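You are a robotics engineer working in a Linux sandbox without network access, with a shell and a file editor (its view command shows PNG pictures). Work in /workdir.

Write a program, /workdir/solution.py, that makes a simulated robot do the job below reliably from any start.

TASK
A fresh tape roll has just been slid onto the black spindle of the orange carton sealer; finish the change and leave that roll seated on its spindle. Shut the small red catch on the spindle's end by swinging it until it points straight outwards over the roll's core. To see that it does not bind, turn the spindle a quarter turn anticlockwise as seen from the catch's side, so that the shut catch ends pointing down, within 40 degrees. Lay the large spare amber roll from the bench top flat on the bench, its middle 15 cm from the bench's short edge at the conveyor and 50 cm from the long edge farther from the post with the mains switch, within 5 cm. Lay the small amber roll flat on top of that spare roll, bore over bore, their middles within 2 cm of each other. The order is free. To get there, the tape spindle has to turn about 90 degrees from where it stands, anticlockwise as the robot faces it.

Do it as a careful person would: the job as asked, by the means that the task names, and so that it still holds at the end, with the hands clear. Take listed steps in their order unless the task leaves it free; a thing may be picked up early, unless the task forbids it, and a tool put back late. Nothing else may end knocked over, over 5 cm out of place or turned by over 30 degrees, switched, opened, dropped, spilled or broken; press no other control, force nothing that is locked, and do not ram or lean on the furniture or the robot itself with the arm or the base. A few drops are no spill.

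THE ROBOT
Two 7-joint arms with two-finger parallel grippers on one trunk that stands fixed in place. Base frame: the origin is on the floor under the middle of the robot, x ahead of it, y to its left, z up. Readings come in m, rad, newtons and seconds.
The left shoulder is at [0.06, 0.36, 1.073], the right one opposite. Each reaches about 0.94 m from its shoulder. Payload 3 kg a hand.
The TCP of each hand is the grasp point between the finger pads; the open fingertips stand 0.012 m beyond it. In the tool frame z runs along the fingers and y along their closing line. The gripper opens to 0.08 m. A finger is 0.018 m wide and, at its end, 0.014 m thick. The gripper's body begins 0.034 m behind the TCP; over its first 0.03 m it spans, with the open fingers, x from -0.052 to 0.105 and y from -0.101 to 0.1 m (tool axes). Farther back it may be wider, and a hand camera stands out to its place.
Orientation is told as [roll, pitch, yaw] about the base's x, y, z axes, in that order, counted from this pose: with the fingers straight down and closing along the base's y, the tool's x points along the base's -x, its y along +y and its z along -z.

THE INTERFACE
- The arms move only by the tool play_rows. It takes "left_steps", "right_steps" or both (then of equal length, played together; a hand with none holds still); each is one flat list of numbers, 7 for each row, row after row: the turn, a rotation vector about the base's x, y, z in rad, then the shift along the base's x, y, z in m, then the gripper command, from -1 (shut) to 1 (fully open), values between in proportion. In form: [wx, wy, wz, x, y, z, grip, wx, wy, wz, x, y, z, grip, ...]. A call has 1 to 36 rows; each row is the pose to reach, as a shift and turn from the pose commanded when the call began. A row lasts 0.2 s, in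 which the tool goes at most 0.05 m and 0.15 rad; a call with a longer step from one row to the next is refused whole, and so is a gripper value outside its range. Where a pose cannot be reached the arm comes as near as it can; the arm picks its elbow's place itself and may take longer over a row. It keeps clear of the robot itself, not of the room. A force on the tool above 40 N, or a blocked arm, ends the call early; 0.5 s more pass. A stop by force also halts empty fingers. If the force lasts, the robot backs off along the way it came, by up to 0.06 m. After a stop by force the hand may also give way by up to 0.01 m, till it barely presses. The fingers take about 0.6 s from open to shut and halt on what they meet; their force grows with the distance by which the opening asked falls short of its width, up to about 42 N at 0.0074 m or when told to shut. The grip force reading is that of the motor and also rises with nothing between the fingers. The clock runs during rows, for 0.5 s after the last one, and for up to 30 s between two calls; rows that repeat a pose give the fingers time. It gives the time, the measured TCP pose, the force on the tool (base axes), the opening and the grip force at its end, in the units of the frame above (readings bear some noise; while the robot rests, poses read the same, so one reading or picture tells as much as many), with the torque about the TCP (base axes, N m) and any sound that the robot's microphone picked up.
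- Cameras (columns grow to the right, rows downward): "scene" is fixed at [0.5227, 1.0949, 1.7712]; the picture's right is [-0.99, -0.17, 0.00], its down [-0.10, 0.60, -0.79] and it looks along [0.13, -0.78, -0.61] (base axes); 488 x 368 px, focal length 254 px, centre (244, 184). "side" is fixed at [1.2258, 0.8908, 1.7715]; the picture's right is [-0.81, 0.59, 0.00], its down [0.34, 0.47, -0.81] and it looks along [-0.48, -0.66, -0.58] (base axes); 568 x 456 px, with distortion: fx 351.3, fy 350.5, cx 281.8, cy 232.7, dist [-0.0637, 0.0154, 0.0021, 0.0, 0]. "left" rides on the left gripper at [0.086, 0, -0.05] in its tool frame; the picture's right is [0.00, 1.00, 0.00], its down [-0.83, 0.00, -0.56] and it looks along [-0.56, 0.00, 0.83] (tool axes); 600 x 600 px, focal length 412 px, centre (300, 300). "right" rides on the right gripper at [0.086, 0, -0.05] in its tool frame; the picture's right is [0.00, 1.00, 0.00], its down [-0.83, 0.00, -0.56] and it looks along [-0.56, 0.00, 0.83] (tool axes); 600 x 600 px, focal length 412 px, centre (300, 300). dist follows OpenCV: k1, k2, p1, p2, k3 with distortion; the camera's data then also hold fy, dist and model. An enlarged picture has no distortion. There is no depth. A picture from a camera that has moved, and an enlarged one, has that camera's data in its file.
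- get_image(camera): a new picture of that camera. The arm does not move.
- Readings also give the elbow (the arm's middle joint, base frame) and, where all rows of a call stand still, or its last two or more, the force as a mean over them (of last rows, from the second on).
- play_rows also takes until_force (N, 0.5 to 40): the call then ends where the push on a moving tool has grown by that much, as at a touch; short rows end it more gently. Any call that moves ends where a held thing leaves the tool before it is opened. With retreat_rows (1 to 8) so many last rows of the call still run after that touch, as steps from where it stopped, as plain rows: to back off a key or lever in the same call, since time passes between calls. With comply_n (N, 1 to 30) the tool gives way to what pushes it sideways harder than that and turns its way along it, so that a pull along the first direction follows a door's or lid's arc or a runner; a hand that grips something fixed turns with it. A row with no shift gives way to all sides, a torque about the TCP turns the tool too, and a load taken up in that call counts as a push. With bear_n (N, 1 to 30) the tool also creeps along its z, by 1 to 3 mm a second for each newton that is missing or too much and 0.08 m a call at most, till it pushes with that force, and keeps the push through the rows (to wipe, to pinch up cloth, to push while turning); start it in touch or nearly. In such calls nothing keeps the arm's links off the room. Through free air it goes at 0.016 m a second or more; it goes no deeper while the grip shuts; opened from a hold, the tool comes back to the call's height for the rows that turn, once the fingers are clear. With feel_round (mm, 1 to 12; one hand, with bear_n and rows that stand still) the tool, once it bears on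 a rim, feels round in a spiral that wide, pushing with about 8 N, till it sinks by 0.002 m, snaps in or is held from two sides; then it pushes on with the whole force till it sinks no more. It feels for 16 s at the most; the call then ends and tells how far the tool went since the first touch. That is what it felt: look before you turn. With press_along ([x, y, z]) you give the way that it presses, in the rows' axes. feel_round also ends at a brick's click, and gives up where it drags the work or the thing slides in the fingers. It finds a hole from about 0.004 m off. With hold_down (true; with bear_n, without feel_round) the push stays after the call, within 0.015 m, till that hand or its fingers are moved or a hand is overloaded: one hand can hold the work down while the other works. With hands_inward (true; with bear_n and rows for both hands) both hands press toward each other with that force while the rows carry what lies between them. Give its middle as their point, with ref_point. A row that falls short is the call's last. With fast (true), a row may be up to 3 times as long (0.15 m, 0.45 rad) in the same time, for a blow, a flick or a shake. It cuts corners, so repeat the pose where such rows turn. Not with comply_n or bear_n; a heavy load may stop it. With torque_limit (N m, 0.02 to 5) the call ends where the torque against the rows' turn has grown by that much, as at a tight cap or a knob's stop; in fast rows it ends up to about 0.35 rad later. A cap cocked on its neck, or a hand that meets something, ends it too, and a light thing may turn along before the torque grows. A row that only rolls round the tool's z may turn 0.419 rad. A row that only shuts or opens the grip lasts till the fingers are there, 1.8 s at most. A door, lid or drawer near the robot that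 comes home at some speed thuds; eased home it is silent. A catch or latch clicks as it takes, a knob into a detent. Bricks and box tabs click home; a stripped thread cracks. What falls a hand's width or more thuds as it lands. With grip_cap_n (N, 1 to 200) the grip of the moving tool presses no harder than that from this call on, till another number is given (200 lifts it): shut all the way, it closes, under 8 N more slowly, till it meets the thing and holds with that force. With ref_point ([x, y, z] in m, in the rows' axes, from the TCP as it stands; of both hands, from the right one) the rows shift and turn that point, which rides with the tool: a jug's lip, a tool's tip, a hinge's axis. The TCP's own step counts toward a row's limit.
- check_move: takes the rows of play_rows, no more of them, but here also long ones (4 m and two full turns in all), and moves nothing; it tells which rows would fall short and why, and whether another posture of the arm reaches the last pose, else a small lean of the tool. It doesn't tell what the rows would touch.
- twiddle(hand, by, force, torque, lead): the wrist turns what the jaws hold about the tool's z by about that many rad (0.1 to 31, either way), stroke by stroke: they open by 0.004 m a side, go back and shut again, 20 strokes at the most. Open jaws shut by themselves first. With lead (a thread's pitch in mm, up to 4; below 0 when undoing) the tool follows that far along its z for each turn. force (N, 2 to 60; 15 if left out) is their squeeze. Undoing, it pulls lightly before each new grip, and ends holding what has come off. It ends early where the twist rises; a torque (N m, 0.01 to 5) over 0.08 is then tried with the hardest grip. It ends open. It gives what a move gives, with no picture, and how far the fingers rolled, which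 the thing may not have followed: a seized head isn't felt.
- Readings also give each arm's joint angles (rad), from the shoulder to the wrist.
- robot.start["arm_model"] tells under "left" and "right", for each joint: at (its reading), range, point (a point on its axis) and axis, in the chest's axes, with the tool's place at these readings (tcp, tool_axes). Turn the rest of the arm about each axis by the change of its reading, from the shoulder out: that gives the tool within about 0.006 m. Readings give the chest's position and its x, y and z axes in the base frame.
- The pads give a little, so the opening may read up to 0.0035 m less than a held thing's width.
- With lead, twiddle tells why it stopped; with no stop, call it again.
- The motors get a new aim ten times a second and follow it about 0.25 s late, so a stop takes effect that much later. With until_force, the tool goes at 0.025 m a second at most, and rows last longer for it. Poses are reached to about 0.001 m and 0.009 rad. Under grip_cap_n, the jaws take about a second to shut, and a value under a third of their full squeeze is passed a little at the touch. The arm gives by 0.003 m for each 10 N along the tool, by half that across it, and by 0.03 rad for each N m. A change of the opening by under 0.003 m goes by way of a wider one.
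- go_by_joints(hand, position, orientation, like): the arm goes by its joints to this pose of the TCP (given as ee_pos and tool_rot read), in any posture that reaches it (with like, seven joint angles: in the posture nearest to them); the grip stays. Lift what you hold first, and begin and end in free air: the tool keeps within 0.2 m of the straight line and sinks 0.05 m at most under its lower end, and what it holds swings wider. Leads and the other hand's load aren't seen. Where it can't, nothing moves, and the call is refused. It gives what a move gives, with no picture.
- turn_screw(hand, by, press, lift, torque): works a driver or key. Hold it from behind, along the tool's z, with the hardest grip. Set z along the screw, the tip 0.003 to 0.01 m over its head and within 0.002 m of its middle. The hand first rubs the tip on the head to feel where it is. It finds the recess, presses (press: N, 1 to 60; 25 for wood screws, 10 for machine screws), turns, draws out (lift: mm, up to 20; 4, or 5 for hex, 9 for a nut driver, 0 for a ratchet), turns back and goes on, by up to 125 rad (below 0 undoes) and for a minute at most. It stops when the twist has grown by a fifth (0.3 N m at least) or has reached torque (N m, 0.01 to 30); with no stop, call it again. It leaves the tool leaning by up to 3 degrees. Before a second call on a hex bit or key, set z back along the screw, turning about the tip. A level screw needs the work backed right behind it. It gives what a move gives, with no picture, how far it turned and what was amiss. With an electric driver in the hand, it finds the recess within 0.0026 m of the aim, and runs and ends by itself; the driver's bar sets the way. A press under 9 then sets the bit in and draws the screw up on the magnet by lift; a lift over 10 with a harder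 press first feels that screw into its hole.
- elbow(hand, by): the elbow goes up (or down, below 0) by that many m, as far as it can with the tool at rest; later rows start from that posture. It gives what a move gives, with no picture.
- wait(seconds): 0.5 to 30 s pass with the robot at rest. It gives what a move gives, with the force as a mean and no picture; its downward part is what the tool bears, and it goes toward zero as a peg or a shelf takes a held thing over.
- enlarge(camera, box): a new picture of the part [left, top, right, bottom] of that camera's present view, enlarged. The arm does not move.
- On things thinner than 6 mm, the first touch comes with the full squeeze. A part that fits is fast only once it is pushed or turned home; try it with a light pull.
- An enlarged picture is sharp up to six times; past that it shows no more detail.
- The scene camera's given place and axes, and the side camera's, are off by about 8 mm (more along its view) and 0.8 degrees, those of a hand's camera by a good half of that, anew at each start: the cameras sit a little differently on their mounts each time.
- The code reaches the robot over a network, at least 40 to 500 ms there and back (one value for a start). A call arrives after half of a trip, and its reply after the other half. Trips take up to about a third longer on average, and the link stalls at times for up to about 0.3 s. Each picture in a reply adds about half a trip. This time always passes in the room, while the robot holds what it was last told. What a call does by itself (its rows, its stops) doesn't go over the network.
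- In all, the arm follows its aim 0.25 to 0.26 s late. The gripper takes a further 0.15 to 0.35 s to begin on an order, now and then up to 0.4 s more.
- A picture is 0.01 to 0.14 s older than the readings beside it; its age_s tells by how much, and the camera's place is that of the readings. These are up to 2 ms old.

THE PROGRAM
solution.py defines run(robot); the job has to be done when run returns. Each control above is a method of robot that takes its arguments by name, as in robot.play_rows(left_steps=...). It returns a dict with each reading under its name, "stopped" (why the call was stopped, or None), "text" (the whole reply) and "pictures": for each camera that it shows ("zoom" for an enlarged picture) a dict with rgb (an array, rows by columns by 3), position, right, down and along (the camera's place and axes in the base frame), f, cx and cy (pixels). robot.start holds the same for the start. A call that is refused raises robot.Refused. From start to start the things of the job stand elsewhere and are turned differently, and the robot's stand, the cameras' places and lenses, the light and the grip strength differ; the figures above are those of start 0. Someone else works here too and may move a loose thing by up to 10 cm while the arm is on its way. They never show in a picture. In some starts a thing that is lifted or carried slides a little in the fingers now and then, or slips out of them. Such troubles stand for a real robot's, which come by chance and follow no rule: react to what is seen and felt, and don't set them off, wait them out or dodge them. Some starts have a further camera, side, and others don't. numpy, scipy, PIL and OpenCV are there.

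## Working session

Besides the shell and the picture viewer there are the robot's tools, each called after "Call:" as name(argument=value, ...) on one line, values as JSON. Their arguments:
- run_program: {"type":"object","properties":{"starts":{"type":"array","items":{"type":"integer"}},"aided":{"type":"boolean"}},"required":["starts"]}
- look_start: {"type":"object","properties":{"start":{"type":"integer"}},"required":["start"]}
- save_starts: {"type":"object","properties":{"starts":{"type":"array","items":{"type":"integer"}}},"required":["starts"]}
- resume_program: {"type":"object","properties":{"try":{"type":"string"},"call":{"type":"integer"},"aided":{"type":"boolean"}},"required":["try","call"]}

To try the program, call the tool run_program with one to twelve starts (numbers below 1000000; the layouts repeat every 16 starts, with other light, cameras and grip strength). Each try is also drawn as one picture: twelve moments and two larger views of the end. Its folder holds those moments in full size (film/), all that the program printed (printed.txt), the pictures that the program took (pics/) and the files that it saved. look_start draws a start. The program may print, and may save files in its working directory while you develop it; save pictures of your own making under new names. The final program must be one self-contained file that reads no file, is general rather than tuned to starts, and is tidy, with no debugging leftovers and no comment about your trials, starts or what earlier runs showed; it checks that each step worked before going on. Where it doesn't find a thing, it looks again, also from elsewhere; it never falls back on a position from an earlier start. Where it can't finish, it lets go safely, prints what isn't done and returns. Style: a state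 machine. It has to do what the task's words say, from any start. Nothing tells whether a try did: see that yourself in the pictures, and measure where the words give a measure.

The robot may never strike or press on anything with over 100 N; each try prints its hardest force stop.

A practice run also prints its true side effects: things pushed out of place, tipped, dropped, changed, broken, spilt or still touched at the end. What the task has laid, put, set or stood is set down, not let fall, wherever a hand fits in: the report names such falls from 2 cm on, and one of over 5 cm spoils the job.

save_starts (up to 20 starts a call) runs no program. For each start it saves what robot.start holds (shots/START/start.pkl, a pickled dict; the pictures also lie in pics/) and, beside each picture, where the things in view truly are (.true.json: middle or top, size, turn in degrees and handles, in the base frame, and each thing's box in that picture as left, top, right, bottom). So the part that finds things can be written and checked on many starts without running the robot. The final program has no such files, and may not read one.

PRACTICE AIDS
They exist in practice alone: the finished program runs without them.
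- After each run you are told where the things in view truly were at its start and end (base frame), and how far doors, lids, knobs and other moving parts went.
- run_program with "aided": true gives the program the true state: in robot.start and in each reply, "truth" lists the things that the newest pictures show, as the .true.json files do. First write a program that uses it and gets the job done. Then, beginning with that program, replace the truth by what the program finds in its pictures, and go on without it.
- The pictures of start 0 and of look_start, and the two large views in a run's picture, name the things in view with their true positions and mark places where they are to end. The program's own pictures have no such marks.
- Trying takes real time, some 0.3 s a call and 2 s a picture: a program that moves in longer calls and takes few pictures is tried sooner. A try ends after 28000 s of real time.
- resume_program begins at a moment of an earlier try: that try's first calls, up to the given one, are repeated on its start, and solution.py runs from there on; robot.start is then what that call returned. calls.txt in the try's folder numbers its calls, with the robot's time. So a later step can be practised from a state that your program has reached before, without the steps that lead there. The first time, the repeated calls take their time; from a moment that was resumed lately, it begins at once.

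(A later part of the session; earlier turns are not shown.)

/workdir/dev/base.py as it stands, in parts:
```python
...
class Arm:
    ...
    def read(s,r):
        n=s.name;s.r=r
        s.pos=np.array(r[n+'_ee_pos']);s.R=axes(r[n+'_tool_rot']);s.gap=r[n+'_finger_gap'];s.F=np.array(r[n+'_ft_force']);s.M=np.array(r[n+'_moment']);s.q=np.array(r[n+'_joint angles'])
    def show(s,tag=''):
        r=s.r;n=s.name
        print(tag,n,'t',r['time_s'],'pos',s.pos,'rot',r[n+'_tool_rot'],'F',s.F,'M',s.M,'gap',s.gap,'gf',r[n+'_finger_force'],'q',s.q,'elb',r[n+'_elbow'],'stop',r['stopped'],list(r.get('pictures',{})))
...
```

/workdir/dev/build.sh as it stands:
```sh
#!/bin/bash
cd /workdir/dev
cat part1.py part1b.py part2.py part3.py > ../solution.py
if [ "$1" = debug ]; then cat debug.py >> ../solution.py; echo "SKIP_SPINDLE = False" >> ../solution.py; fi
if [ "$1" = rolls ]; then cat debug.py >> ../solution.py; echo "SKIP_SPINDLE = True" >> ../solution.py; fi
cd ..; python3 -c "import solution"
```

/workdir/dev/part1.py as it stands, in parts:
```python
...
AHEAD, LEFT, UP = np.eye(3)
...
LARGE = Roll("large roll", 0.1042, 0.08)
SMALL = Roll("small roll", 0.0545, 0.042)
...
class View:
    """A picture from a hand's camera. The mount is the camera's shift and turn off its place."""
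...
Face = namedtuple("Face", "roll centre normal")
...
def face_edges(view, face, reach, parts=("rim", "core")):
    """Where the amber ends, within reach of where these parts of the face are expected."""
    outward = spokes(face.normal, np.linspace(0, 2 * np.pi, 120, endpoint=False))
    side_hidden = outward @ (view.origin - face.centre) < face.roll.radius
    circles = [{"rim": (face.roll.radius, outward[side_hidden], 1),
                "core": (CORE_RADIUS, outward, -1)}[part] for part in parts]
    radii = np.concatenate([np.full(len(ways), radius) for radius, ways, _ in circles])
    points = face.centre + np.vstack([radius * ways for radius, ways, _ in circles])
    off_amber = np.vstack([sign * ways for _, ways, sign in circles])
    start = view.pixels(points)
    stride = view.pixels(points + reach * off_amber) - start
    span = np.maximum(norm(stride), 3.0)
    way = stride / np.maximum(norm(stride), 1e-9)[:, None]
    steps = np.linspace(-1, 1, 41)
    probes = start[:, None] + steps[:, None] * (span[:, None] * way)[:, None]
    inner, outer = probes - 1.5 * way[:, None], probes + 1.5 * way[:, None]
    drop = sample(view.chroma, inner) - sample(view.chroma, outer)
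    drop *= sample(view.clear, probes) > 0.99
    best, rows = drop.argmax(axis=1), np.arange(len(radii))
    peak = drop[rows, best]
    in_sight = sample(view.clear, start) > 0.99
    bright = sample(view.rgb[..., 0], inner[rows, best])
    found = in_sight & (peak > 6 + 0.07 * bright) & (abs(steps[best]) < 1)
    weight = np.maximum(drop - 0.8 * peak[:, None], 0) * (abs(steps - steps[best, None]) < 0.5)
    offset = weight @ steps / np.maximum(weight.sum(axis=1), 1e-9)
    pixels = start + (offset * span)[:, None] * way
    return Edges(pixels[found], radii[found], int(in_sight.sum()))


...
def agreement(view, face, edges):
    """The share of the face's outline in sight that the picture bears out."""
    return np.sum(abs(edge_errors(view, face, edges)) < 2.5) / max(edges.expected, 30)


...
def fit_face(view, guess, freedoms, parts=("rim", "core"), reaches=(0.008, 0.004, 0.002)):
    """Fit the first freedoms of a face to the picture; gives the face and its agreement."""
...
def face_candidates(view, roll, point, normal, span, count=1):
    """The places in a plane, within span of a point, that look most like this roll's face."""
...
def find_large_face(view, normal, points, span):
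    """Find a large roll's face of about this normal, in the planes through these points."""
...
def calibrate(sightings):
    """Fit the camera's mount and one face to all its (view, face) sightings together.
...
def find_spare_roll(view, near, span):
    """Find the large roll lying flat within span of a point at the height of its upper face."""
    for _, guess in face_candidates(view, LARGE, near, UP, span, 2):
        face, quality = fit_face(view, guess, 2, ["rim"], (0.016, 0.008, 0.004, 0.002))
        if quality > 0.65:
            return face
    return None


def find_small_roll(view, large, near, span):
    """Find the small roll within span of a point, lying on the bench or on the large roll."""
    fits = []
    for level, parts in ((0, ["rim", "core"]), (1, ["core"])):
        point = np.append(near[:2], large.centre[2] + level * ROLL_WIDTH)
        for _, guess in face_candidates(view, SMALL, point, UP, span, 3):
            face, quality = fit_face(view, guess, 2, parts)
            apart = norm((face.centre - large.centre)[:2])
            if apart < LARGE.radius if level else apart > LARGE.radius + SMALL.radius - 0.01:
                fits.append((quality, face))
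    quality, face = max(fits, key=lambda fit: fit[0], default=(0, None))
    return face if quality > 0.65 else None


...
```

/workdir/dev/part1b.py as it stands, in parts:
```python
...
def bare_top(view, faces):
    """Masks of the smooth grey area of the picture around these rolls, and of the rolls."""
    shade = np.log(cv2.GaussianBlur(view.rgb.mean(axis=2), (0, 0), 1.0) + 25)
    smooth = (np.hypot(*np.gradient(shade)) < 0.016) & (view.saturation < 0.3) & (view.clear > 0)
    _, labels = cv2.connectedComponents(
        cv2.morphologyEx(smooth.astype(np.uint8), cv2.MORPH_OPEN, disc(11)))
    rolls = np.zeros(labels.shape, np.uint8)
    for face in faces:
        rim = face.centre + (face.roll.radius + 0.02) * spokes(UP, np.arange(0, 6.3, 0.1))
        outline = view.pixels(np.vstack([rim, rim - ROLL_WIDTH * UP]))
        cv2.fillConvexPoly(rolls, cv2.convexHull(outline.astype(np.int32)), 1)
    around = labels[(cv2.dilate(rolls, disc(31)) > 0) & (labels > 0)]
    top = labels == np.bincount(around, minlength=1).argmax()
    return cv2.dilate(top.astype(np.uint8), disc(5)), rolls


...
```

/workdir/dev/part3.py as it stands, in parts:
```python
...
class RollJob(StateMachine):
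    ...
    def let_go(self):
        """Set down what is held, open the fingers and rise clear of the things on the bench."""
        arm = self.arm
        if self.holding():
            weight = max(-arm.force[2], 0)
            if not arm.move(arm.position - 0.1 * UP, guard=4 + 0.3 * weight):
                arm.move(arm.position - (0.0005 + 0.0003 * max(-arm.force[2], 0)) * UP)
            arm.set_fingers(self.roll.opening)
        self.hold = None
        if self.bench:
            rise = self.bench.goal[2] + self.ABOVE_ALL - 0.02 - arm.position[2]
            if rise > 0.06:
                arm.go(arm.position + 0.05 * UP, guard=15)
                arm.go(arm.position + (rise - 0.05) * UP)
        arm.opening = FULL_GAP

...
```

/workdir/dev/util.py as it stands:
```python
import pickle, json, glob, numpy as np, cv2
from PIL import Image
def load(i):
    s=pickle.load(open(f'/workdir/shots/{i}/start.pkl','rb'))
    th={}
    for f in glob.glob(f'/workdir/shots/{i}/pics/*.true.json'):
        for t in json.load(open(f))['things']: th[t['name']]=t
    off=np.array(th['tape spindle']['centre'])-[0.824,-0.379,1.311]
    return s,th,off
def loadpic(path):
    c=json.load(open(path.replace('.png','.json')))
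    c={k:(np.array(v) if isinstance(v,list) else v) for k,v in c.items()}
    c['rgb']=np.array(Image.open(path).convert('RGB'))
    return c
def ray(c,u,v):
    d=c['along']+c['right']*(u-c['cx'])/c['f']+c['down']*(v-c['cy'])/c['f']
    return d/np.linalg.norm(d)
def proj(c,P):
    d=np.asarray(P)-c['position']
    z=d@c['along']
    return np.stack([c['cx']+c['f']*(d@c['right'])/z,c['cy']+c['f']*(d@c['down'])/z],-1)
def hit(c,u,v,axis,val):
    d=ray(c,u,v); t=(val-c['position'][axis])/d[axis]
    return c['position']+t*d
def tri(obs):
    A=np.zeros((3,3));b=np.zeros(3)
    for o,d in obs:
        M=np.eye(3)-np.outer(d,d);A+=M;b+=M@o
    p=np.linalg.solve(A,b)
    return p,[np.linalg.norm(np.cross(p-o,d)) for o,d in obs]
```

```bash
cd /workdir; ls runs/010_start1; cut -c1-220 runs/010_start1/log.txt | sed -n 18,52p; ls runs/010_start1/pics/*.png | head -18 | xargs -n1 basename | tr '\n' ' '
```

```text
calls.txt
film
film.png
log.txt
pics
printed.txt
solution.py
   = [('large', [0.6584, 0.407, 0.7397], 0.0)] side None hold None 
measure_bench
      l 35.2 29 {} [0.4806, 0.5607, 1.3046] F [-0.6, 0.3, -0.1] M [0.0, -0.02, 0.02] gap 0.0799 q7 -0.314  
      pic [('spare', [0.66, 0.408, 0.74], 0), ('hand ', [0.694, 0.685, 0.74], 0)]
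   = [('large', [0.6577, 0.4068, 0.7397], 0.0), ('small', [0.6911, 0.6833, 0.7397], 0.0)] side None hold None 
choose_move
   = [('large', [0.6577, 0.4068, 0.7397], 0.0), ('small', [0.6911, 0.6833, 0.7397], 0.0)] side 129 hold None [[0.708, 0.498, 0.784], [0.919, 0.469, 0.784]]
approach
      l 39.9 16 {} [0.5479, 0.509, 1.1326] F [-0.2, 0.0, 0.8] M [0.02, 0.01, -0.01] gap 0.0799 q7 -1.309  
      l 43.5 15 {} [0.6149, 0.4588, 0.9715] F [1.3, 0.2, 0.1] M [-0.02, -0.01, 0.0] gap 0.0799 q7 -2.183  
      pic [('spare', [0.66, 0.408, 0.74], 0), ('hand ', [0.694, 0.685, 0.74], 0)]
      l 48.2 19 {'until_force': 8} [0.613, 0.4623, 0.8823] F [0.2, 0.3, 0.3] M [0.01, 0.0, -0.04] gap 0.0799 q7 -2.211  
      l 52.6 19 {'until_force': 8} [0.6138, 0.4611, 0.7947] F [1.1, -0.3, -0.6] M [-0.03, 0.0, 0.02] gap 0.0799 q7 -2.155  
      pic [('spare', [0.66, 0.408, 0.74], 0), ('hand ', [0.694, 0.685, 0.74], 0)]
   = [('large', [0.659, 0.4071, 0.7397], 0.0), ('small', [0.6911, 0.6833, 0.7397], 0.0)] side 129 hold None 
grip
      l 54.4 4 {'until_force': 5} [0.6142, 0.462, 0.7841] F [-0.5, 0.4, 0.5] M [0.01, 0.01, 0.04] gap 0.0799 q7 -2.142  
      l 56.6 8 {'until_force': 5} [0.6134, 0.4612, 0.7507] F [-0.4, -0.1, -0.3] M [-0.02, 0.04, 0.0] gap 0.0799 q7 -2.114  
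      pic [('spare', [0.66, 0.408, 0.74], 0), ('hand ', [0.694, 0.685, 0.74], 0)]
   SETBACK the large roll is not where it was
   = [('large', [0.659, 0.4071, 0.7397], 0.0), ('small', [0.6911, 0.6833, 0.7397], 0.0)] side 129 hold None 
recover
      l 59.9 12 {'until_force': 15} [0.6134, 0.4623, 0.8006] F [-0.2, 0.6, -0.1] M [0.0, 0.03, 0.0] gap 0.0799 q7 -2.135  
      l 62.1 8 {} [0.6135, 0.4614, 0.9645] F [-0.1, -0.5, -0.5] M [-0.04, -0.02, 0.0] gap 0.0799 q7 -2.197  
   = [('large', [0.659, 0.4071, 0.7397], 0.0), ('small', [0.6911, 0.6833, 0.7397], 0.0)] side 129 hold None 
inspect
      l 64.9 11 {} [0.6887, 0.5596, 1.1541] F [-0.7, -0.2, 0.2] M [0.0, 0.0, -0.02] gap 0.0799 q7 -2.555  
      pic [('spare', [0.66, 0.408, 0.74], 0), ('hand ', [0.694, 0.685, 0.74], 0)]
   = [('large', [0.6578, 0.4066, 0.7397], 0.0), ('small', [0.6915, 0.6839, 0.7397], 0.0)] side 129 hold None 
choose_move
   = [('large', [0.6578, 0.4066, 0.7397], 0.0), ('small', [0.6915, 0.6839, 0.7397], 0.0)] side 129 hold None [[0.708, 0.498, 0.784], [0.919, 0.469, 0.784]]
approach
      l 68.4 10 {} [0.6152, 0.4611, 0.9704] F [0.9, 0.8, -0.4] M [0.01, -0.05, -0.02] gap 0.0799 q7 -2.192  
      pic [('spare', [0.66, 0.408, 0.74], 0), ('hand ', [0.694, 0.685, 0.74], 0)]
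      l 73.1 19 {'until_force': 8} [0.6124, 0.4627, 0.8805] F [0.3, 0.4, 0.5] M [0.0, 0.0, 0.02] gap 0.0799 q7 -2.215  
000_left.png 000_right.png 000_scene.png 000_side.png 005_left.png 008_left.png 010_left.png 013_left.png 015_left.png 018_left.png 021_left.png 025_left.png 029_left.png 032_left.png 037_left.png 040_left.png 044_left.png 048_left.png 
```

```bash
cd /workdir/dev; python3 - <<'EOF'
p=open('part1.py').read()
p=p.replace('''    for _, guess in face_candidates(view, LARGE, near, UP, span, 2):
        face, quality''','''    guesses = [guess for _, guess in face_candidates(view, LARGE, near, UP, span, 2)]
    for guess in guesses + [Face(LARGE, near, UP)]:
        face, quality''')
p=p.replace('''        for _, guess in face_candidates(view, SMALL, point, UP, span, 3):
''','''        guesses = [guess for _, guess in face_candidates(view, SMALL, point, UP, span, 3)]
        for guess in guesses + [Face(SMALL, point, UP)]:
''')
open('part1.py','w').write(p)
EOF
./build.sh rolls
```

```text
(no output)
```

Call:
run_program(starts=[1], aided=true)

```text
start 1: the program ran to its end; ended at 313 s after 147 calls; force stops 0; side effects: none; picture: runs/011_start1/film.png
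truly, at the start (base frame, m): tape roll catch middle [0.825, -0.359, 1.318], turned to 100.0 degrees (shut 0.0, open 120.0); tape spindle middle [0.874, -0.379, 1.311], turned to 0.0 degrees (shut 0.0, open 360.0); spare machine tape roll middle [0.66, 0.408, 0.74], turned 98.0 degrees; hand tape roll middle [0.694, 0.685, 0.74], turned -37.0 degrees; mains isolator middle [0.317, 0.07, 1.125], turned to 45.0 degrees (shut -45.0, open 45.0)
truly, at the end (base frame, m): tape roll catch middle [0.825, -0.359, 1.318], turned to 100.0 degrees (shut 0.0, open 120.0); tape spindle middle [0.874, -0.379, 1.311], turned to 0.0 degrees (shut 0.0, open 360.0); spare machine tape roll middle [0.66, 0.408, 0.74], turned 98.0 degrees; hand tape roll middle [0.694, 0.685, 0.74], turned -37.0 degrees; steel roller middle [0.854, 0.28, 0.691], turned to 0.0 degrees (shut 0.0, open 360.0); steel roller middle [0.854, 0.215, 0.691], turned to 0.0 degrees (shut 0.0, open 360.0)
truly, parts that move: tape roll catch turns from 0 (shut) to 120 (open) degrees: 100 at the start, 100 to 100 on the way, 100 at the end; tape spindle turns from 0 (shut) to 360 (open) degrees: 0 at the start, 0 to 0 on the way, 0 at the end; mains isolator turns from -45 (shut) to 45 (open) degrees: 45 at the start, 45 to 45 on the way, 45 at the end; air supply lever turns from 90 (shut) to 0 (open) degrees: 0 at the start, 0 to 0 on the way, 0 at the end; steel roller turns from 0 (shut) to 360 (open) degrees: 0 at the start, 0 to 0 on the way, 0 at the end; steel roller turns from 0 (shut) to 360 (open) degrees: 0 at the start, 0 to 0 on the way, 0 at the end; steel roller turns from 0 (shut) to 360 (open) degrees: 0 at the start, 0 to 0 on the way, 0 at the end
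grip: the large roll is not where it was
grip: the large roll is not where it was
grip: the large roll is not where it was
grip: the large roll is not where it was
grip: the large roll is not where it was
grip: the large roll is not where it was
grip: the large roll is not where it was
grip: the large roll is not where it was
grip: the large roll is not where it was
grip: the large roll is not where it was
grip: the large roll is not where it was
Not done: laying the large spare roll at its place with the small roll on top.
```

```bash
cd /workdir; d=$(ls -d runs/*_start1 | tail -1); cut -c1-200 $d/log.txt | sed -n '35,140p'
```

```text
      l 57.4 8 {'until_force': 5} [0.6138, 0.4608, 0.7504] F [-0.1, -1.1, 0.7] M [-0.02, 0.0, -0.01] gap 0.0799 q7 -2.119  
      pic [('spare', [0.66, 0.408, 0.74], 0), ('hand ', [0.694, 0.685, 0.74], 0)]
   SETBACK the large roll is not where it was
   = [('large', [0.6589, 0.4076, 0.7393], 0.0), ('small', [0.691, 0.6838, 0.7393], 0.0)] side 130 hold None 
recover
      l 60.6 12 {'until_force': 15} [0.6143, 0.4623, 0.8013] F [-0.3, 0.9, -0.2] M [-0.01, 0.0, 0.02] gap 0.0799 q7 -2.14  
      l 62.9 8 {} [0.6142, 0.4615, 0.9636] F [0.0, 0.7, 0.0] M [-0.01, -0.02, -0.03] gap 0.0799 q7 -2.203  
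   = [('large', [0.6589, 0.4076, 0.7393], 0.0), ('small', [0.691, 0.6838, 0.7393], 0.0)] side 130 hold None 
inspect
      l 65.7 11 {} [0.6886, 0.5602, 1.1545] F [0.5, 0.1, 0.9] M [0.0, 0.02, 0.0] gap 0.0799 q7 -2.543  
      pic [('spare', [0.66, 0.408, 0.74], 0), ('hand ', [0.694, 0.685, 0.74], 0)]
   = [('large', [0.658, 0.4066, 0.7393], 0.0), ('small', [0.6917, 0.6843, 0.7393], 0.0)] side 130 hold None 
choose_move
   = [('large', [0.658, 0.4066, 0.7393], 0.0), ('small', [0.6917, 0.6843, 0.7393], 0.0)] side 129 hold None [[0.709, 0.498, 0.783], [0.92, 0.47, 0.783]]
approach
      l 69.3 10 {} [0.6147, 0.4615, 0.9707] F [-0.2, 0.8, 0.1] M [0.0, 0.02, 0.05] gap 0.0799 q7 -2.171  
      pic [('spare', [0.66, 0.408, 0.74], 0), ('hand ', [0.694, 0.685, 0.74], 0)]
      l 74.1 19 {'until_force': 8} [0.6126, 0.4633, 0.8824] F [0.0, -1.4, -0.1] M [0.02, 0.02, -0.02] gap 0.0799 q7 -2.211  
      l 78.5 19 {'until_force': 8} [0.6141, 0.46, 0.7946] F [0.5, 0.2, -0.1] M [0.02, -0.02, 0.0] gap 0.0799 q7 -2.129  
      pic [('spare', [0.66, 0.408, 0.74], 0), ('hand ', [0.694, 0.685, 0.74], 0)]
   = [('large', [0.6589, 0.4078, 0.7393], 0.0), ('small', [0.6917, 0.6843, 0.7393], 0.0)] side 129 hold None 
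grip
      l 80.1 4 {'until_force': 5} [0.6143, 0.4631, 0.7829] F [0.3, -0.5, -0.4] M [0.0, -0.01, 0.0] gap 0.0799 q7 -2.129  
      l 82.4 8 {'until_force': 5} [0.6136, 0.4626, 0.7505] F [-0.5, 0.1, 0.9] M [0.01, 0.01, 0.02] gap 0.0799 q7 -2.108  
      pic [('spare', [0.66, 0.408, 0.74], 0), ('hand ', [0.694, 0.685, 0.74], 0)]
   SETBACK the large roll is not where it was
   = [('large', [0.6589, 0.4078, 0.7393], 0.0), ('small', [0.6917, 0.6843, 0.7393], 0.0)] side 129 hold None 
recover
      l 85.7 12 {'until_force': 15} [0.613, 0.4635, 0.7988] F [-0.9, 0.4, 0.2] M [0.0, 0.0, 0.01] gap 0.0799 q7 -2.128  
      l 87.9 8 {} [0.6129, 0.4645, 0.9624] F [0.0, -0.2, -0.1] M [-0.02, 0.01, 0.03] gap 0.0799 q7 -2.224  
   = [('large', [0.6589, 0.4078, 0.7393], 0.0), ('small', [0.6917, 0.6843, 0.7393], 0.0)] side 129 hold None 
inspect
      l 90.7 11 {} [0.691, 0.5589, 1.1555] F [-0.3, -0.2, 0.6] M [0.02, -0.02, -0.01] gap 0.0799 q7 -2.538  
      pic [('spare', [0.66, 0.408, 0.74], 0), ('hand ', [0.694, 0.685, 0.74], 0)]
   = [('large', [0.6581, 0.4063, 0.7393], 0.0), ('small', [0.6917, 0.6839, 0.7393], 0.0)] side 129 hold None 
choose_move
   = [('large', [0.6581, 0.4063, 0.7393], 0.0), ('small', [0.6917, 0.6839, 0.7393], 0.0)] side 129 hold None [[0.709, 0.498, 0.783], [0.92, 0.47, 0.783]]
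approach
      l 94.4 10 {} [0.6128, 0.4597, 0.9698] F [-0.2, 0.1, -0.4] M [0.02, -0.02, -0.02] gap 0.0799 q7 -2.161  
      pic [('spare', [0.66, 0.408, 0.74], 0), ('hand ', [0.694, 0.685, 0.74], 0)]
      l 99.1 19 {'until_force': 8} [0.6118, 0.4621, 0.8811] F [0.8, -0.3, 0.0] M [-0.02, 0.0, -0.02] gap 0.0799 q7 -2.169  
      l 103.4 18 {'until_force': 8} [0.6134, 0.4624, 0.7945] F [-0.5, 0.0, 0.0] M [0.03, 0.0, 0.02] gap 0.0799 q7 -2.135  
      pic [('spare', [0.66, 0.408, 0.74], 0), ('hand ', [0.694, 0.685, 0.74], 0)]
   = [('large', [0.6591, 0.4076, 0.7393], 0.0), ('small', [0.6917, 0.6839, 0.7393], 0.0)] side 129 hold None 
grip
      l 105.0 4 {'until_force': 5} [0.6149, 0.4614, 0.7835] F [-0.2, -0.4, -0.2] M [0.01, -0.06, 0.01] gap 0.0799 q7 -2.121  
      l 107.3 8 {'until_force': 5} [0.6131, 0.4618, 0.7493] F [-0.2, -0.4, -0.1] M [0.06, -0.03, 0.01] gap 0.0799 q7 -2.086  
      pic [('spare', [0.66, 0.408, 0.74], 0), ('hand ', [0.694, 0.685, 0.74], 0)]
   SETBACK the large roll is not where it was
   = [('large', [0.6591, 0.4076, 0.7393], 0.0), ('small', [0.6917, 0.6839, 0.7393], 0.0)] side 129 hold None 
recover
      l 110.5 12 {'until_force': 15} [0.6126, 0.4629, 0.7993] F [0.0, 0.4, -0.2] M [0.03, -0.02, -0.04] gap 0.0799 q7 -2.107  
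      l 112.8 8 {} [0.6134, 0.4613, 0.9617] F [-0.4, 0.0, -0.4] M [0.01, 0.02, 0.02] gap 0.0799 q7 -2.189  
   = [('large', [0.6591, 0.4076, 0.7393], 0.0), ('small', [0.6917, 0.6839, 0.7393], 0.0)] side 129 hold None 
inspect
      l 115.6 11 {} [0.6903, 0.5605, 1.1573] F [0.0, 0.6, 0.7] M [0.03, -0.01, 0.01] gap 0.0799 q7 -2.553  
      pic [('spare', [0.66, 0.408, 0.74], 0), ('hand ', [0.694, 0.685, 0.74], 0)]
   = [('large', [0.6581, 0.4065, 0.7393], 0.0), ('small', [0.6917, 0.6841, 0.7393], 0.0)] side 129 hold None 
choose_move
   = [('large', [0.6581, 0.4065, 0.7393], 0.0), ('small', [0.6917, 0.6841, 0.7393], 0.0)] side 129 hold None [[0.709, 0.498, 0.783], [0.92, 0.47, 0.783]]
approach
      l 119.5 11 {} [0.6126, 0.4627, 0.9687] F [0.4, -0.7, -0.6] M [0.0, -0.01, -0.01] gap 0.0799 q7 -2.175  
      pic [('spare', [0.66, 0.408, 0.74], 0), ('hand ', [0.694, 0.685, 0.74], 0)]
      l 124.2 19 {'until_force': 8} [0.6123, 0.4603, 0.8796] F [0.6, -0.4, 0.3] M [-0.03, 0.0, -0.01] gap 0.0799 q7 -2.199  
      l 128.4 18 {'until_force': 8} [0.6142, 0.4629, 0.7957] F [1.5, -0.2, 0.5] M [0.02, -0.02, -0.03] gap 0.0799 q7 -2.15  
      pic [('spare', [0.66, 0.408, 0.74], 0), ('hand ', [0.694, 0.685, 0.74], 0)]
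   = [('large', [0.6589, 0.4078, 0.7393], 0.0), ('small', [0.6917, 0.6841, 0.7393], 0.0)] side 129 hold None 
grip
      l 130.1 4 {'until_force': 5} [0.6139, 0.4631, 0.7822] F [1.0, 0.1, -0.5] M [-0.02, 0.02, -0.01] gap 0.0799 q7 -2.14  
      l 132.3 8 {'until_force': 5} [0.6133, 0.4615, 0.75] F [0.7, 0.2, -0.4] M [-0.01, 0.01, 0.01] gap 0.0799 q7 -2.11  
      pic [('spare', [0.66, 0.408, 0.74], 0), ('hand ', [0.694, 0.685, 0.74], 0)]
   SETBACK the large roll is not where it was
   = [('large', [0.6589, 0.4078, 0.7393], 0.0), ('small', [0.6917, 0.6841, 0.7393], 0.0)] side 129 hold None 
recover
      l 135.7 12 {'until_force': 15} [0.6136, 0.4623, 0.8008] F [0.5, 1.4, -0.1] M [-0.02, 0.02, 0.0] gap 0.0799 q7 -2.131  
      l 137.9 8 {} [0.6142, 0.4617, 0.9649] F [0.2, -0.5, 0.6] M [0.0, -0.02, 0.03] gap 0.0799 q7 -2.197  
   = [('large', [0.6589, 0.4078, 0.7393], 0.0), ('small', [0.6917, 0.6841, 0.7393], 0.0)] side 129 hold None 
inspect
      l 140.7 11 {} [0.6893, 0.5586, 1.1523] F [-0.6, -0.4, -0.1] M [-0.02, -0.02, -0.04] gap 0.0799 q7 -2.541  
      pic [('spare', [0.66, 0.408, 0.74], 0), ('hand ', [0.694, 0.685, 0.74], 0)]
   = [('large', [0.658, 0.4065, 0.7393], 0.0), ('small', [0.6917, 0.6842, 0.7393], 0.0)] side 129 hold None 
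choose_move
   = [('large', [0.658, 0.4065, 0.7393], 0.0), ('small', [0.6917, 0.6842, 0.7393], 0.0)] side 129 hold None [[0.709, 0.498, 0.783], [0.92, 0.47, 0.783]]
approach
      l 144.3 10 {} [0.6125, 0.4621, 0.9713] F [0.8, -0.3, 0.3] M [-0.03, -0.01, -0.02] gap 0.0799 q7 -2.175  
      pic [('spare', [0.66, 0.408, 0.74], 0), ('hand ', [0.694, 0.685, 0.74], 0)]
      l 149.0 19 {'until_force': 8} [0.6127, 0.4628, 0.8837] F [-0.5, -0.1, -0.5] M [-0.02, -0.01, 0.0] gap 0.0799 q7 -2.192  
      l 153.4 19 {'until_force': 8} [0.6134, 0.4615, 0.7937] F [-0.1, 0.6, -0.2] M [0.01, -0.01, -0.03] gap 0.0799 q7 -2.126  
      pic [('spare', [0.66, 0.408, 0.74], 0), ('hand ', [0.694, 0.685, 0.74], 0)]
   = [('large', [0.6588, 0.4077, 0.7393], 0.0), ('small', [0.6917, 0.6842, 0.7393], 0.0)] side 129 hold None 
grip
      l 155.2 4 {'until_force': 5} [0.6139, 0.4628, 0.7829] F [-0.7, 0.5, 0.2] M [0.02, 0.01, -0.01] gap 0.0799 q7 -2.119  
      l 157.4 8 {'until_force': 5} [0.6134, 0.4616, 0.751] F [-0.4, -0.9, -0.3] M [-0.04, 0.03, -0.01] gap 0.0799 q7 -2.098  
      pic [('spare', [0.66, 0.408, 0.74], 0), ('hand ', [0.694, 0.685, 0.74], 0)]
   SETBACK the large roll is not where it was
   = [('large', [0.6588, 0.4077, 0.7393], 0.0), ('small', [0.6917, 0.6842, 0.7393], 0.0)] side 129 hold None 
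recover
      l 160.7 12 {'until_force': 15} [0.6134, 0.4611, 0.8004] F [0.3, -0.5, 0.4] M [0.0, 0.01, 0.0] gap 0.0799 q7 -2.115  
      l 162.9 8 {} [0.6123, 0.4625, 0.963] F [-0.5, -0.3, -0.1] M [0.04, 0.01, -0.01] gap 0.0799 q7 -2.204  
   = [('large', [0.6588, 0.4077, 0.7393], 0.0), ('small', [0.6917, 0.6842, 0.7393], 0.0)] side 129 hold None 
inspect
      l 165.8 11 {} [0.6914, 0.5582, 1.1543] F [-1.1, 0.1, 0.6] M [0.01, 0.04, -0.01] gap 0.0799 q7 -2.541  
      pic [('spare', [0.66, 0.408, 0.74], 0), ('hand ', [0.694, 0.685, 0.74], 0)]
   = [('large', [0.6582, 0.4066, 0.7393], 0.0), ('small', [0.6919, 0.6842, 0.7393], 0.0)] side 129 hold None 
choose_move
   = [('large', [0.6582, 0.4066, 0.7393], 0.0), ('small', [0.6919, 0.6842, 0.7393], 0.0)] side 129 hold None [[0.709, 0.498, 0.783], [0.92, 0.47, 0.783]]
```

```bash
cd /workdir/dev; cat > t3.py <<'EOF'
exec(open('part1.py').read()+open('part1b.py').read())
import util,glob
np.set_printoptions(precision=4,suppress=True,linewidth=200)
F=sorted(glob.glob('/workdir/runs/011_start1/pics/*_left.png'))
V=[View(util.loadpic(f),.08,np.zeros(6)) for f in F[2:7]]
c=np.array([.66,.408,.764])
m,L,q=calibrate([(v,find_large_face(v,UP,[c],.05)) for v in V]);print(m,L,q)
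ims=[]
for f in F[9:11]:
    v=View(util.loadpic(f),.08,m);g=Face(LARGE,L.centre,UP)
    im=v.rgb.astype(np.uint8).copy()
    for parts in (['rim'],['core'],['rim','core']):
        e=face_edges(v,g,.004,parts);h,q=fit_face(v,g,2,parts);print(f[-12:],parts,len(e.radii),e.expected,q,h.centre)
    for p in e.pixels: cv2.circle(im,tuple(p.astype(int).tolist()),2,(0,0,255),-1)
    im[v.clear==0]//=2
    ims.append(im)
cv2.imwrite('/workdir/pics/a.png',np.hstack(ims)[...,::-1])
EOF
python3 t3.py
```

```text
[-0.0017 -0.0056  0.0023 -0.0088  0.0019  0.0002] Face(roll=Roll(name='large roll', radius=0.1042, opening=0.08), centre=array([0.6584, 0.4071, 0.7633]), normal=array([0.0063, 0.0007, 1.    ])) 1.0
029_left.png ['rim'] 41 41 0.975609756097561 [0.6589 0.4076 0.7633]
029_left.png ['core'] 52 52 1.0 [0.659  0.4073 0.7633]
029_left.png ['rim', 'core'] 93 93 0.989247311827957 [0.659  0.4074 0.7633]
032_left.png ['rim'] 16 16 0.5 [0.659  0.4079 0.7633]
032_left.png ['core'] 10 10 0.0 [0.6584 0.4071 0.7633]
032_left.png ['rim', 'core'] 26 26 0.8666666666666667 [0.659  0.4078 0.7633]
```

View /workdir/pics/a.png

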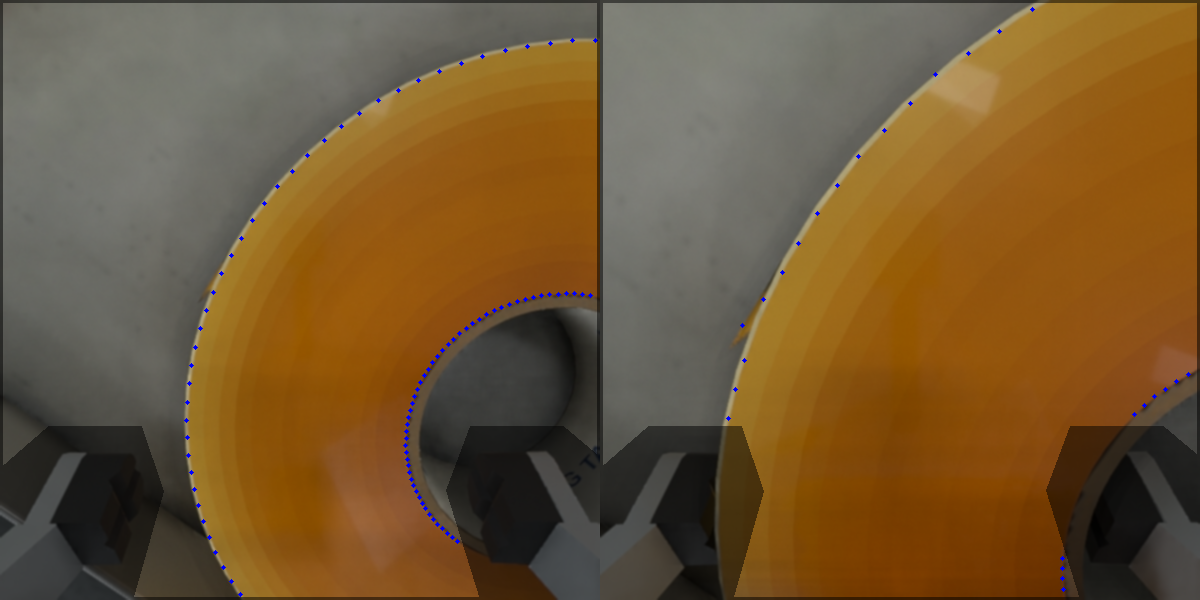

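```bash
cd /workdir/dev; sed -i 's/np.linspace(0, 2 \* np.pi, 120, endpoint=False)/np.linspace(0, 2 * np.pi, 240, endpoint=False)/; s/max(edges.expected, 30)/max(edges.expected, 25)/' part1.py; ./build.sh rolls; cat > show.sh <<'EOF'
#!/bin/bash
# show.sh DIR FROM TO : compact log
sed -e "s/{'until_force': \([0-9.]*\)}/uf\1/; s/{'grip_cap_n': \([0-9]*\)}/cap\1/; s/{}//; s/stopped in row/stop/; s/(left hand): the force on the tool changed by as much as was asked.*/touch/; s/[][(),']//g; s/  */ /g" $1/log.txt | sed -n "${2:-1},${3:-9999}p" | cut -c1-${W:-170}
EOF
chmod +x show.sh
```

```text
(no output)
```

Call:
run_program(starts=[1], aided=true)

```text
start 1: the program ran to its end; ended at 151 s after 72 calls; force stops 1, the hardest at 40 N; side effects: none; picture: runs/012_start1/film.png
truly, at the start (base frame, m): tape roll catch middle [0.825, -0.359, 1.318], turned to 100.0 degrees (shut 0.0, open 120.0); tape spindle middle [0.874, -0.379, 1.311], turned to 0.0 degrees (shut 0.0, open 360.0); spare machine tape roll middle [0.66, 0.408, 0.74], turned 98.0 degrees; hand tape roll middle [0.694, 0.685, 0.74], turned -37.0 degrees; mains isolator middle [0.317, 0.07, 1.125], turned to 45.0 degrees (shut -45.0, open 45.0)
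truly, at the end (base frame, m): tape roll catch middle [0.825, -0.359, 1.318], turned to 100.0 degrees (shut 0.0, open 120.0); tape spindle middle [0.874, -0.379, 1.311], turned to 0.0 degrees (shut 0.0, open 360.0); spare machine tape roll middle [0.918, 0.469, 0.74], turned 102.0 degrees; hand tape roll middle [0.917, 0.47, 0.788], turned -40.0 degrees; steel roller middle [0.854, 0.28, 0.691], turned to 0.0 degrees (shut 0.0, open 360.0); steel roller middle [0.854, 0.215, 0.691], turned to 0.0 degrees (shut 0.0, open 360.0)
truly, parts that move: tape roll catch turns from 0 (shut) to 120 (open) degrees: 100 at the start, 100 to 100 on the way, 100 at the end; tape spindle turns from 0 (shut) to 360 (open) degrees: 0 at the start, 0 to 0 on the way, 0 at the end; mains isolator turns from -45 (shut) to 45 (open) degrees: 45 at the start, 45 to 45 on the way, 45 at the end; air supply lever turns from 90 (shut) to 0 (open) degrees: 0 at the start, 0 to 0 on the way, 0 at the end; steel roller turns from 0 (shut) to 360 (open) degrees: 0 at the start, 0 to 0 on the way, 0 at the end; steel roller turns from 0 (shut) to 360 (open) degrees: 0 at the start, 0 to 0 on the way, 0 at the end; steel roller turns from 0 (shut) to 360 (open) degrees: 0 at the start, 0 to 0 on the way, 0 at the end; steel roller turns from 0 (shut) to 360 (open) degrees: 0 at the start, 0 to 0 on the way, 0 at the end
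```

```bash
cd /workdir; d=$(ls -d runs/*_start1 | tail -1); wc -l $d/log.txt; dev/show.sh $d 35 125
```

```text
122 runs/012_start1/log.txt
 pic spare 0.66 0.408 0.74 0 hand 0.694 0.685 0.74 0
 l 58.2 4 cap6 0.6092 0.4587 0.7499 F 2.8 -1.8 0.3 M -0.02 0.0 -0.06 gap 0.0684 q7 -1.923 
 l 59.6 4 cap200 0.6082 0.4599 0.75 F -5.6 -3.0 4.4 M -0.62 -0.15 -0.71 gap 0.068 q7 -1.927 
 = large 0.6591 0.4069 0.7398 0.0 small 0.6911 0.6833 0.7398 0.0 side 134 hold 0. 0. 0. 
carry
 pic spare 0.659 0.41 0.74 0 hand 0.694 0.685 0.74 0
 l 61.7 6 uf25 0.6073 0.458 0.7697 F -0.3 -0.3 -12.6 M 0.6 0.66 0.01 gap 0.068 q7 -1.929 
 = large 0.6579 0.4096 0.7393 0.7 small 0.6911 0.6833 0.7398 0.0 side 135 hold 0.7 0.1 -0. 
carry
 pic spare 0.659 0.409 0.76 0 hand 0.694 0.685 0.74 0
 l 65.9 17 uf10 0.6375 0.5275 0.77 F 0.4 -1.3 -13.2 M 0.62 0.69 0.03 gap 0.068 q7 -2.032 
 = large 0.658 0.4083 0.7596 0.4 small 0.6911 0.6833 0.7398 0.0 side 135 hold 0.9 0.3 -0.5 
carry
 pic spare 0.689 0.479 0.761 1 hand 0.694 0.685 0.74 0
 l 72.5 24 uf10 0.7527 0.5233 0.7698 F 0.7 0.1 -13.1 M 0.62 0.6 0.0 gap 0.068 q7 -2.196 
 l 74.7 24 uf10 0.7816 0.5219 0.7699 F 0.5 0.0 -13.0 M 0.64 0.67 0.01 gap 0.0679 q7 -2.201 stop 8 left hand: the force on the tool passed its limit at 40 N the readings a
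 = large 0.6883 0.4776 0.7608 0.7 small 0.6911 0.6833 0.7398 0.0 side 135 hold 0.9 0.2 -0.3 
carry
 pic spare 0.833 0.474 0.754 2 hand 0.694 0.685 0.74 0
 l 76.3 3 uf25 0.7813 0.5221 0.7758 F 1.1 -0.8 -12.1 M 0.59 0.62 0.0 gap 0.0676 q7 -2.239 
 = large 0.8323 0.4732 0.7535 2.9 small 0.6911 0.6833 0.7398 0.0 side 135 hold -2. 0.5 5.8 
carry
 pic spare 0.833 0.474 0.756 0 hand 0.694 0.685 0.74 0
 l 81.0 19 uf10 0.8677 0.5183 0.7766 F 0.7 0.4 -12.0 M 0.63 0.66 0.05 gap 0.0676 q7 -2.332 
 = large 0.8312 0.473 0.7547 2.3 small 0.6911 0.6833 0.7398 0.0 side 135 hold -5. -0. 10.6 
carry
 pic spare 0.919 0.469 0.763 3 hand 0.694 0.685 0.74 0
 = large 0.9182 0.4681 0.7614 1.8 small 0.6911 0.6833 0.7398 0.0 side 135 hold -3.7 0.1 9.2 
set_down
 l 83.0 21 {until_force: np.float647.6} 0.8669 0.5189 0.7591 F 0.0 -0.1 -11.7 M 0.57 0.67 0.03 gap 0.0676 q7 -2.321 stop 6 touch
 l 84.0 2 0.8679 0.5187 0.7587 F -1.0 -0.8 -3.6 M 0.91 0.81 0.1 gap 0.0676 q7 -2.32 
 l 87.9 4 0.8647 0.5181 0.7588 F -0.2 -0.3 -0.7 M 0.05 0.0 -0.03 gap 0.08 q7 -2.32 
 l 90.9 12 uf15 0.8681 0.5188 0.8048 F 0.4 0.3 -0.3 M 0.01 0.01 0.01 gap 0.08 q7 -2.334 
 l 93.1 8 0.8669 0.5199 0.96 F -0.5 -0.5 1.0 M 0.01 -0.01 -0.02 gap 0.08 q7 -2.377 
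 = large 0.9174 0.4688 0.7398 0.0 small 0.6911 0.6833 0.7398 0.0 side 135 hold None 
inspect
 l 96.0 11 0.8178 0.5875 1.1698 F 0.4 0.2 -0.4 M -0.02 0.01 0.02 gap 0.08 q7 -2.522 
 pic spare 0.918 0.469 0.74 0 hand 0.694 0.685 0.74 0
 = large 0.9156 0.4688 0.7398 0.0 small 0.6916 0.6841 0.7398 0.0 side 135 hold None 
choose_move
 = large 0.9156 0.4688 0.7398 0.0 small 0.6916 0.6841 0.7398 0.0 side 137 hold None 0.783 0.596 0.784 0.916 0.469 0.832
approach
 l 100.3 13 0.6601 0.7219 0.9712 F 0.1 0.1 -0.2 M -0.03 0.0 0.02 gap 0.042 q7 -2.649 
 pic spare 0.918 0.469 0.74 0 hand 0.694 0.685 0.74 0
 l 105.1 19 uf8 0.6609 0.7148 0.8842 F -0.4 0.0 0.2 M -0.03 -0.01 0.0 gap 0.042 q7 -2.567 
 l 109.5 19 uf8 0.6578 0.7164 0.7967 F 0.8 -0.4 -0.9 M -0.02 0.02 -0.02 gap 0.042 q7 -2.506 
 pic spare 0.918 0.469 0.74 0 hand 0.694 0.685 0.74 0
 = large 0.9156 0.4688 0.7398 0.0 small 0.693 0.684 0.7398 0.0 side 137 hold None 
grip
 l 111.3 4 uf5 0.66 0.7138 0.7838 F 0.5 -0.7 0.2 M 0.03 0.0 -0.03 gap 0.042 q7 -2.492 
 l 113.6 8 uf5 0.6585 0.7157 0.7487 F 0.2 0.1 0.6 M -0.01 0.0 0.0 gap 0.042 q7 -2.471 
 pic spare 0.918 0.469 0.74 0 hand 0.694 0.685 0.74 0
 l 117.5 4 cap6 0.6587 0.7153 0.7489 F 0.3 -0.1 -0.2 M 0.0 -0.03 0.06 gap 0.0182 q7 -2.471 
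 l 118.9 4 cap200 0.6587 0.7154 0.7489 F 0.5 0.3 0.6 M 0.05 -0.05 0.02 gap 0.0179 q7 -2.471 
 = large 0.9156 0.4688 0.7398 0.0 small 0.6929 0.6837 0.7398 0.0 side 137 hold 0. 0. 0. 
carry
 pic spare 0.918 0.469 0.74 0 hand 0.693 0.685 0.74 0
 l 120.7 5 uf25 0.659 0.7156 0.7689 F -0.8 -0.2 -1.4 M 0.08 0.06 0.01 gap 0.0179 q7 -2.538 
 = large 0.9156 0.4688 0.7398 0.0 small 0.6919 0.6839 0.7398 0.7 side 137 hold 0.1 -0.1 -2. 
carry
 pic spare 0.918 0.469 0.74 0 hand 0.693 0.685 0.76 1
 l 127.0 27 uf10 0.7508 0.6283 0.7678 F -0.1 0.7 -2.2 M 0.02 0.05 0.0 gap 0.0179 q7 -2.412 
 = large 0.9156 0.4688 0.7398 0.0 small 0.6921 0.6842 0.7602 0.2 side 135 hold 0.2 -0.2 -2.1 
carry
 pic spare 0.918 0.469 0.74 0 hand 0.784 0.596 0.76 1
 l 130.1 11 uf25 0.751 0.6296 0.8167 F 0.4 0.3 -1.9 M 0.03 0.08 -0.01 gap 0.0178 q7 -2.428 
 = large 0.9156 0.4688 0.7398 0.0 small 0.7824 0.5955 0.7596 0.3 side 135 hold 0.2 -0.4 -2.3 
carry
 pic spare 0.918 0.469 0.74 0 hand 0.784 0.597 0.808 1
 l 134.9 20 uf10 0.82 0.5639 0.8145 F 0.6 1.3 -1.8 M 0.07 0.06 -0.02 gap 0.0178 q7 -2.346 
 l 139.4 19 uf10 0.8844 0.5013 0.8171 F -0.1 -0.1 -2.4 M 0.05 0.06 -0.01 gap 0.0178 q7 -2.288 
 = large 0.9156 0.4688 0.7398 0.0 small 0.7825 0.5964 0.8085 0.3 side 135 hold -0. -0.1 -2.5 
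carry
 pic spare 0.918 0.469 0.74 0 hand 0.917 0.469 0.809 1
 = large 0.9165 0.4685 0.7398 0.0 small 0.9157 0.4692 0.8086 0.7 side 135 hold 0.1 -0.6 -2. 
set_down
 l 141.6 21 {until_force: np.float644.72} 0.8843 0.5017 0.797 F -0.1 0.5 -1.6 M 0.06 0.03 0.01 gap 0.0178 q7 -2.279 stop 6 touch
 l 142.6 2 0.8834 0.5022 0.7969 F 0.1 -0.9 -0.7 M 0.08 0.03 -0.01 gap 0.0178 q7 -2.279 
 l 144.4 4 0.8838 0.5018 0.796 F -0.1 0.3 -0.6 M -0.02 -0.02 0.0 gap 0.0417 q7 -2.271 
 l 147.4 12 uf15 0.8822 0.5014 0.8465 F 0.4 -0.1 -0.5 M 0.02 0.01 -0.01 gap 0.0417 q7 -2.283 
 l 149.3 6 0.8838 0.5011 0.9636 F 0.4 0.2 -0.1 M 0.0 -0.01 0.0 gap 0.0417 q7 -2.334 
 = large 0.9165 0.4685 0.7398 0.0 small 0.9165 0.4685 0.7878 0.0 side 135 hold None 
inspect
 l 150.9 5 0.8838 0.4624 1.0434 F -1.0 0.8 -0.2 M -0.02 0.01 0.01 gap 0.0799 q7 -2.316 
 pic spare 0.918 0.469 0.74 0 hand 0.917 0.47 0.788 0
 = large 0.9159 0.4684 0.7398 0.0 small 0.9151 0.4692 0.7878 0.0 side 135 hold None 
choose_move
 = large 0.9159 0.4684 0.7398 0.0 small 0.9151 0.4692 0.7878 0.0 side 135 hold None 
```

```bash
cd /workdir/dev; sed -i 's/return cv2.dilate(top.astype(np.uint8), disc(5)), rolls/return cv2.dilate(top.astype(np.uint8), disc(7)), rolls/' part1b.py; sed -i 's/guard=4 + 0.3 \* weight/guard=float(4 + 0.3 * weight)/' part3.py; ./build.sh debug
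```

```text
(no output)
```

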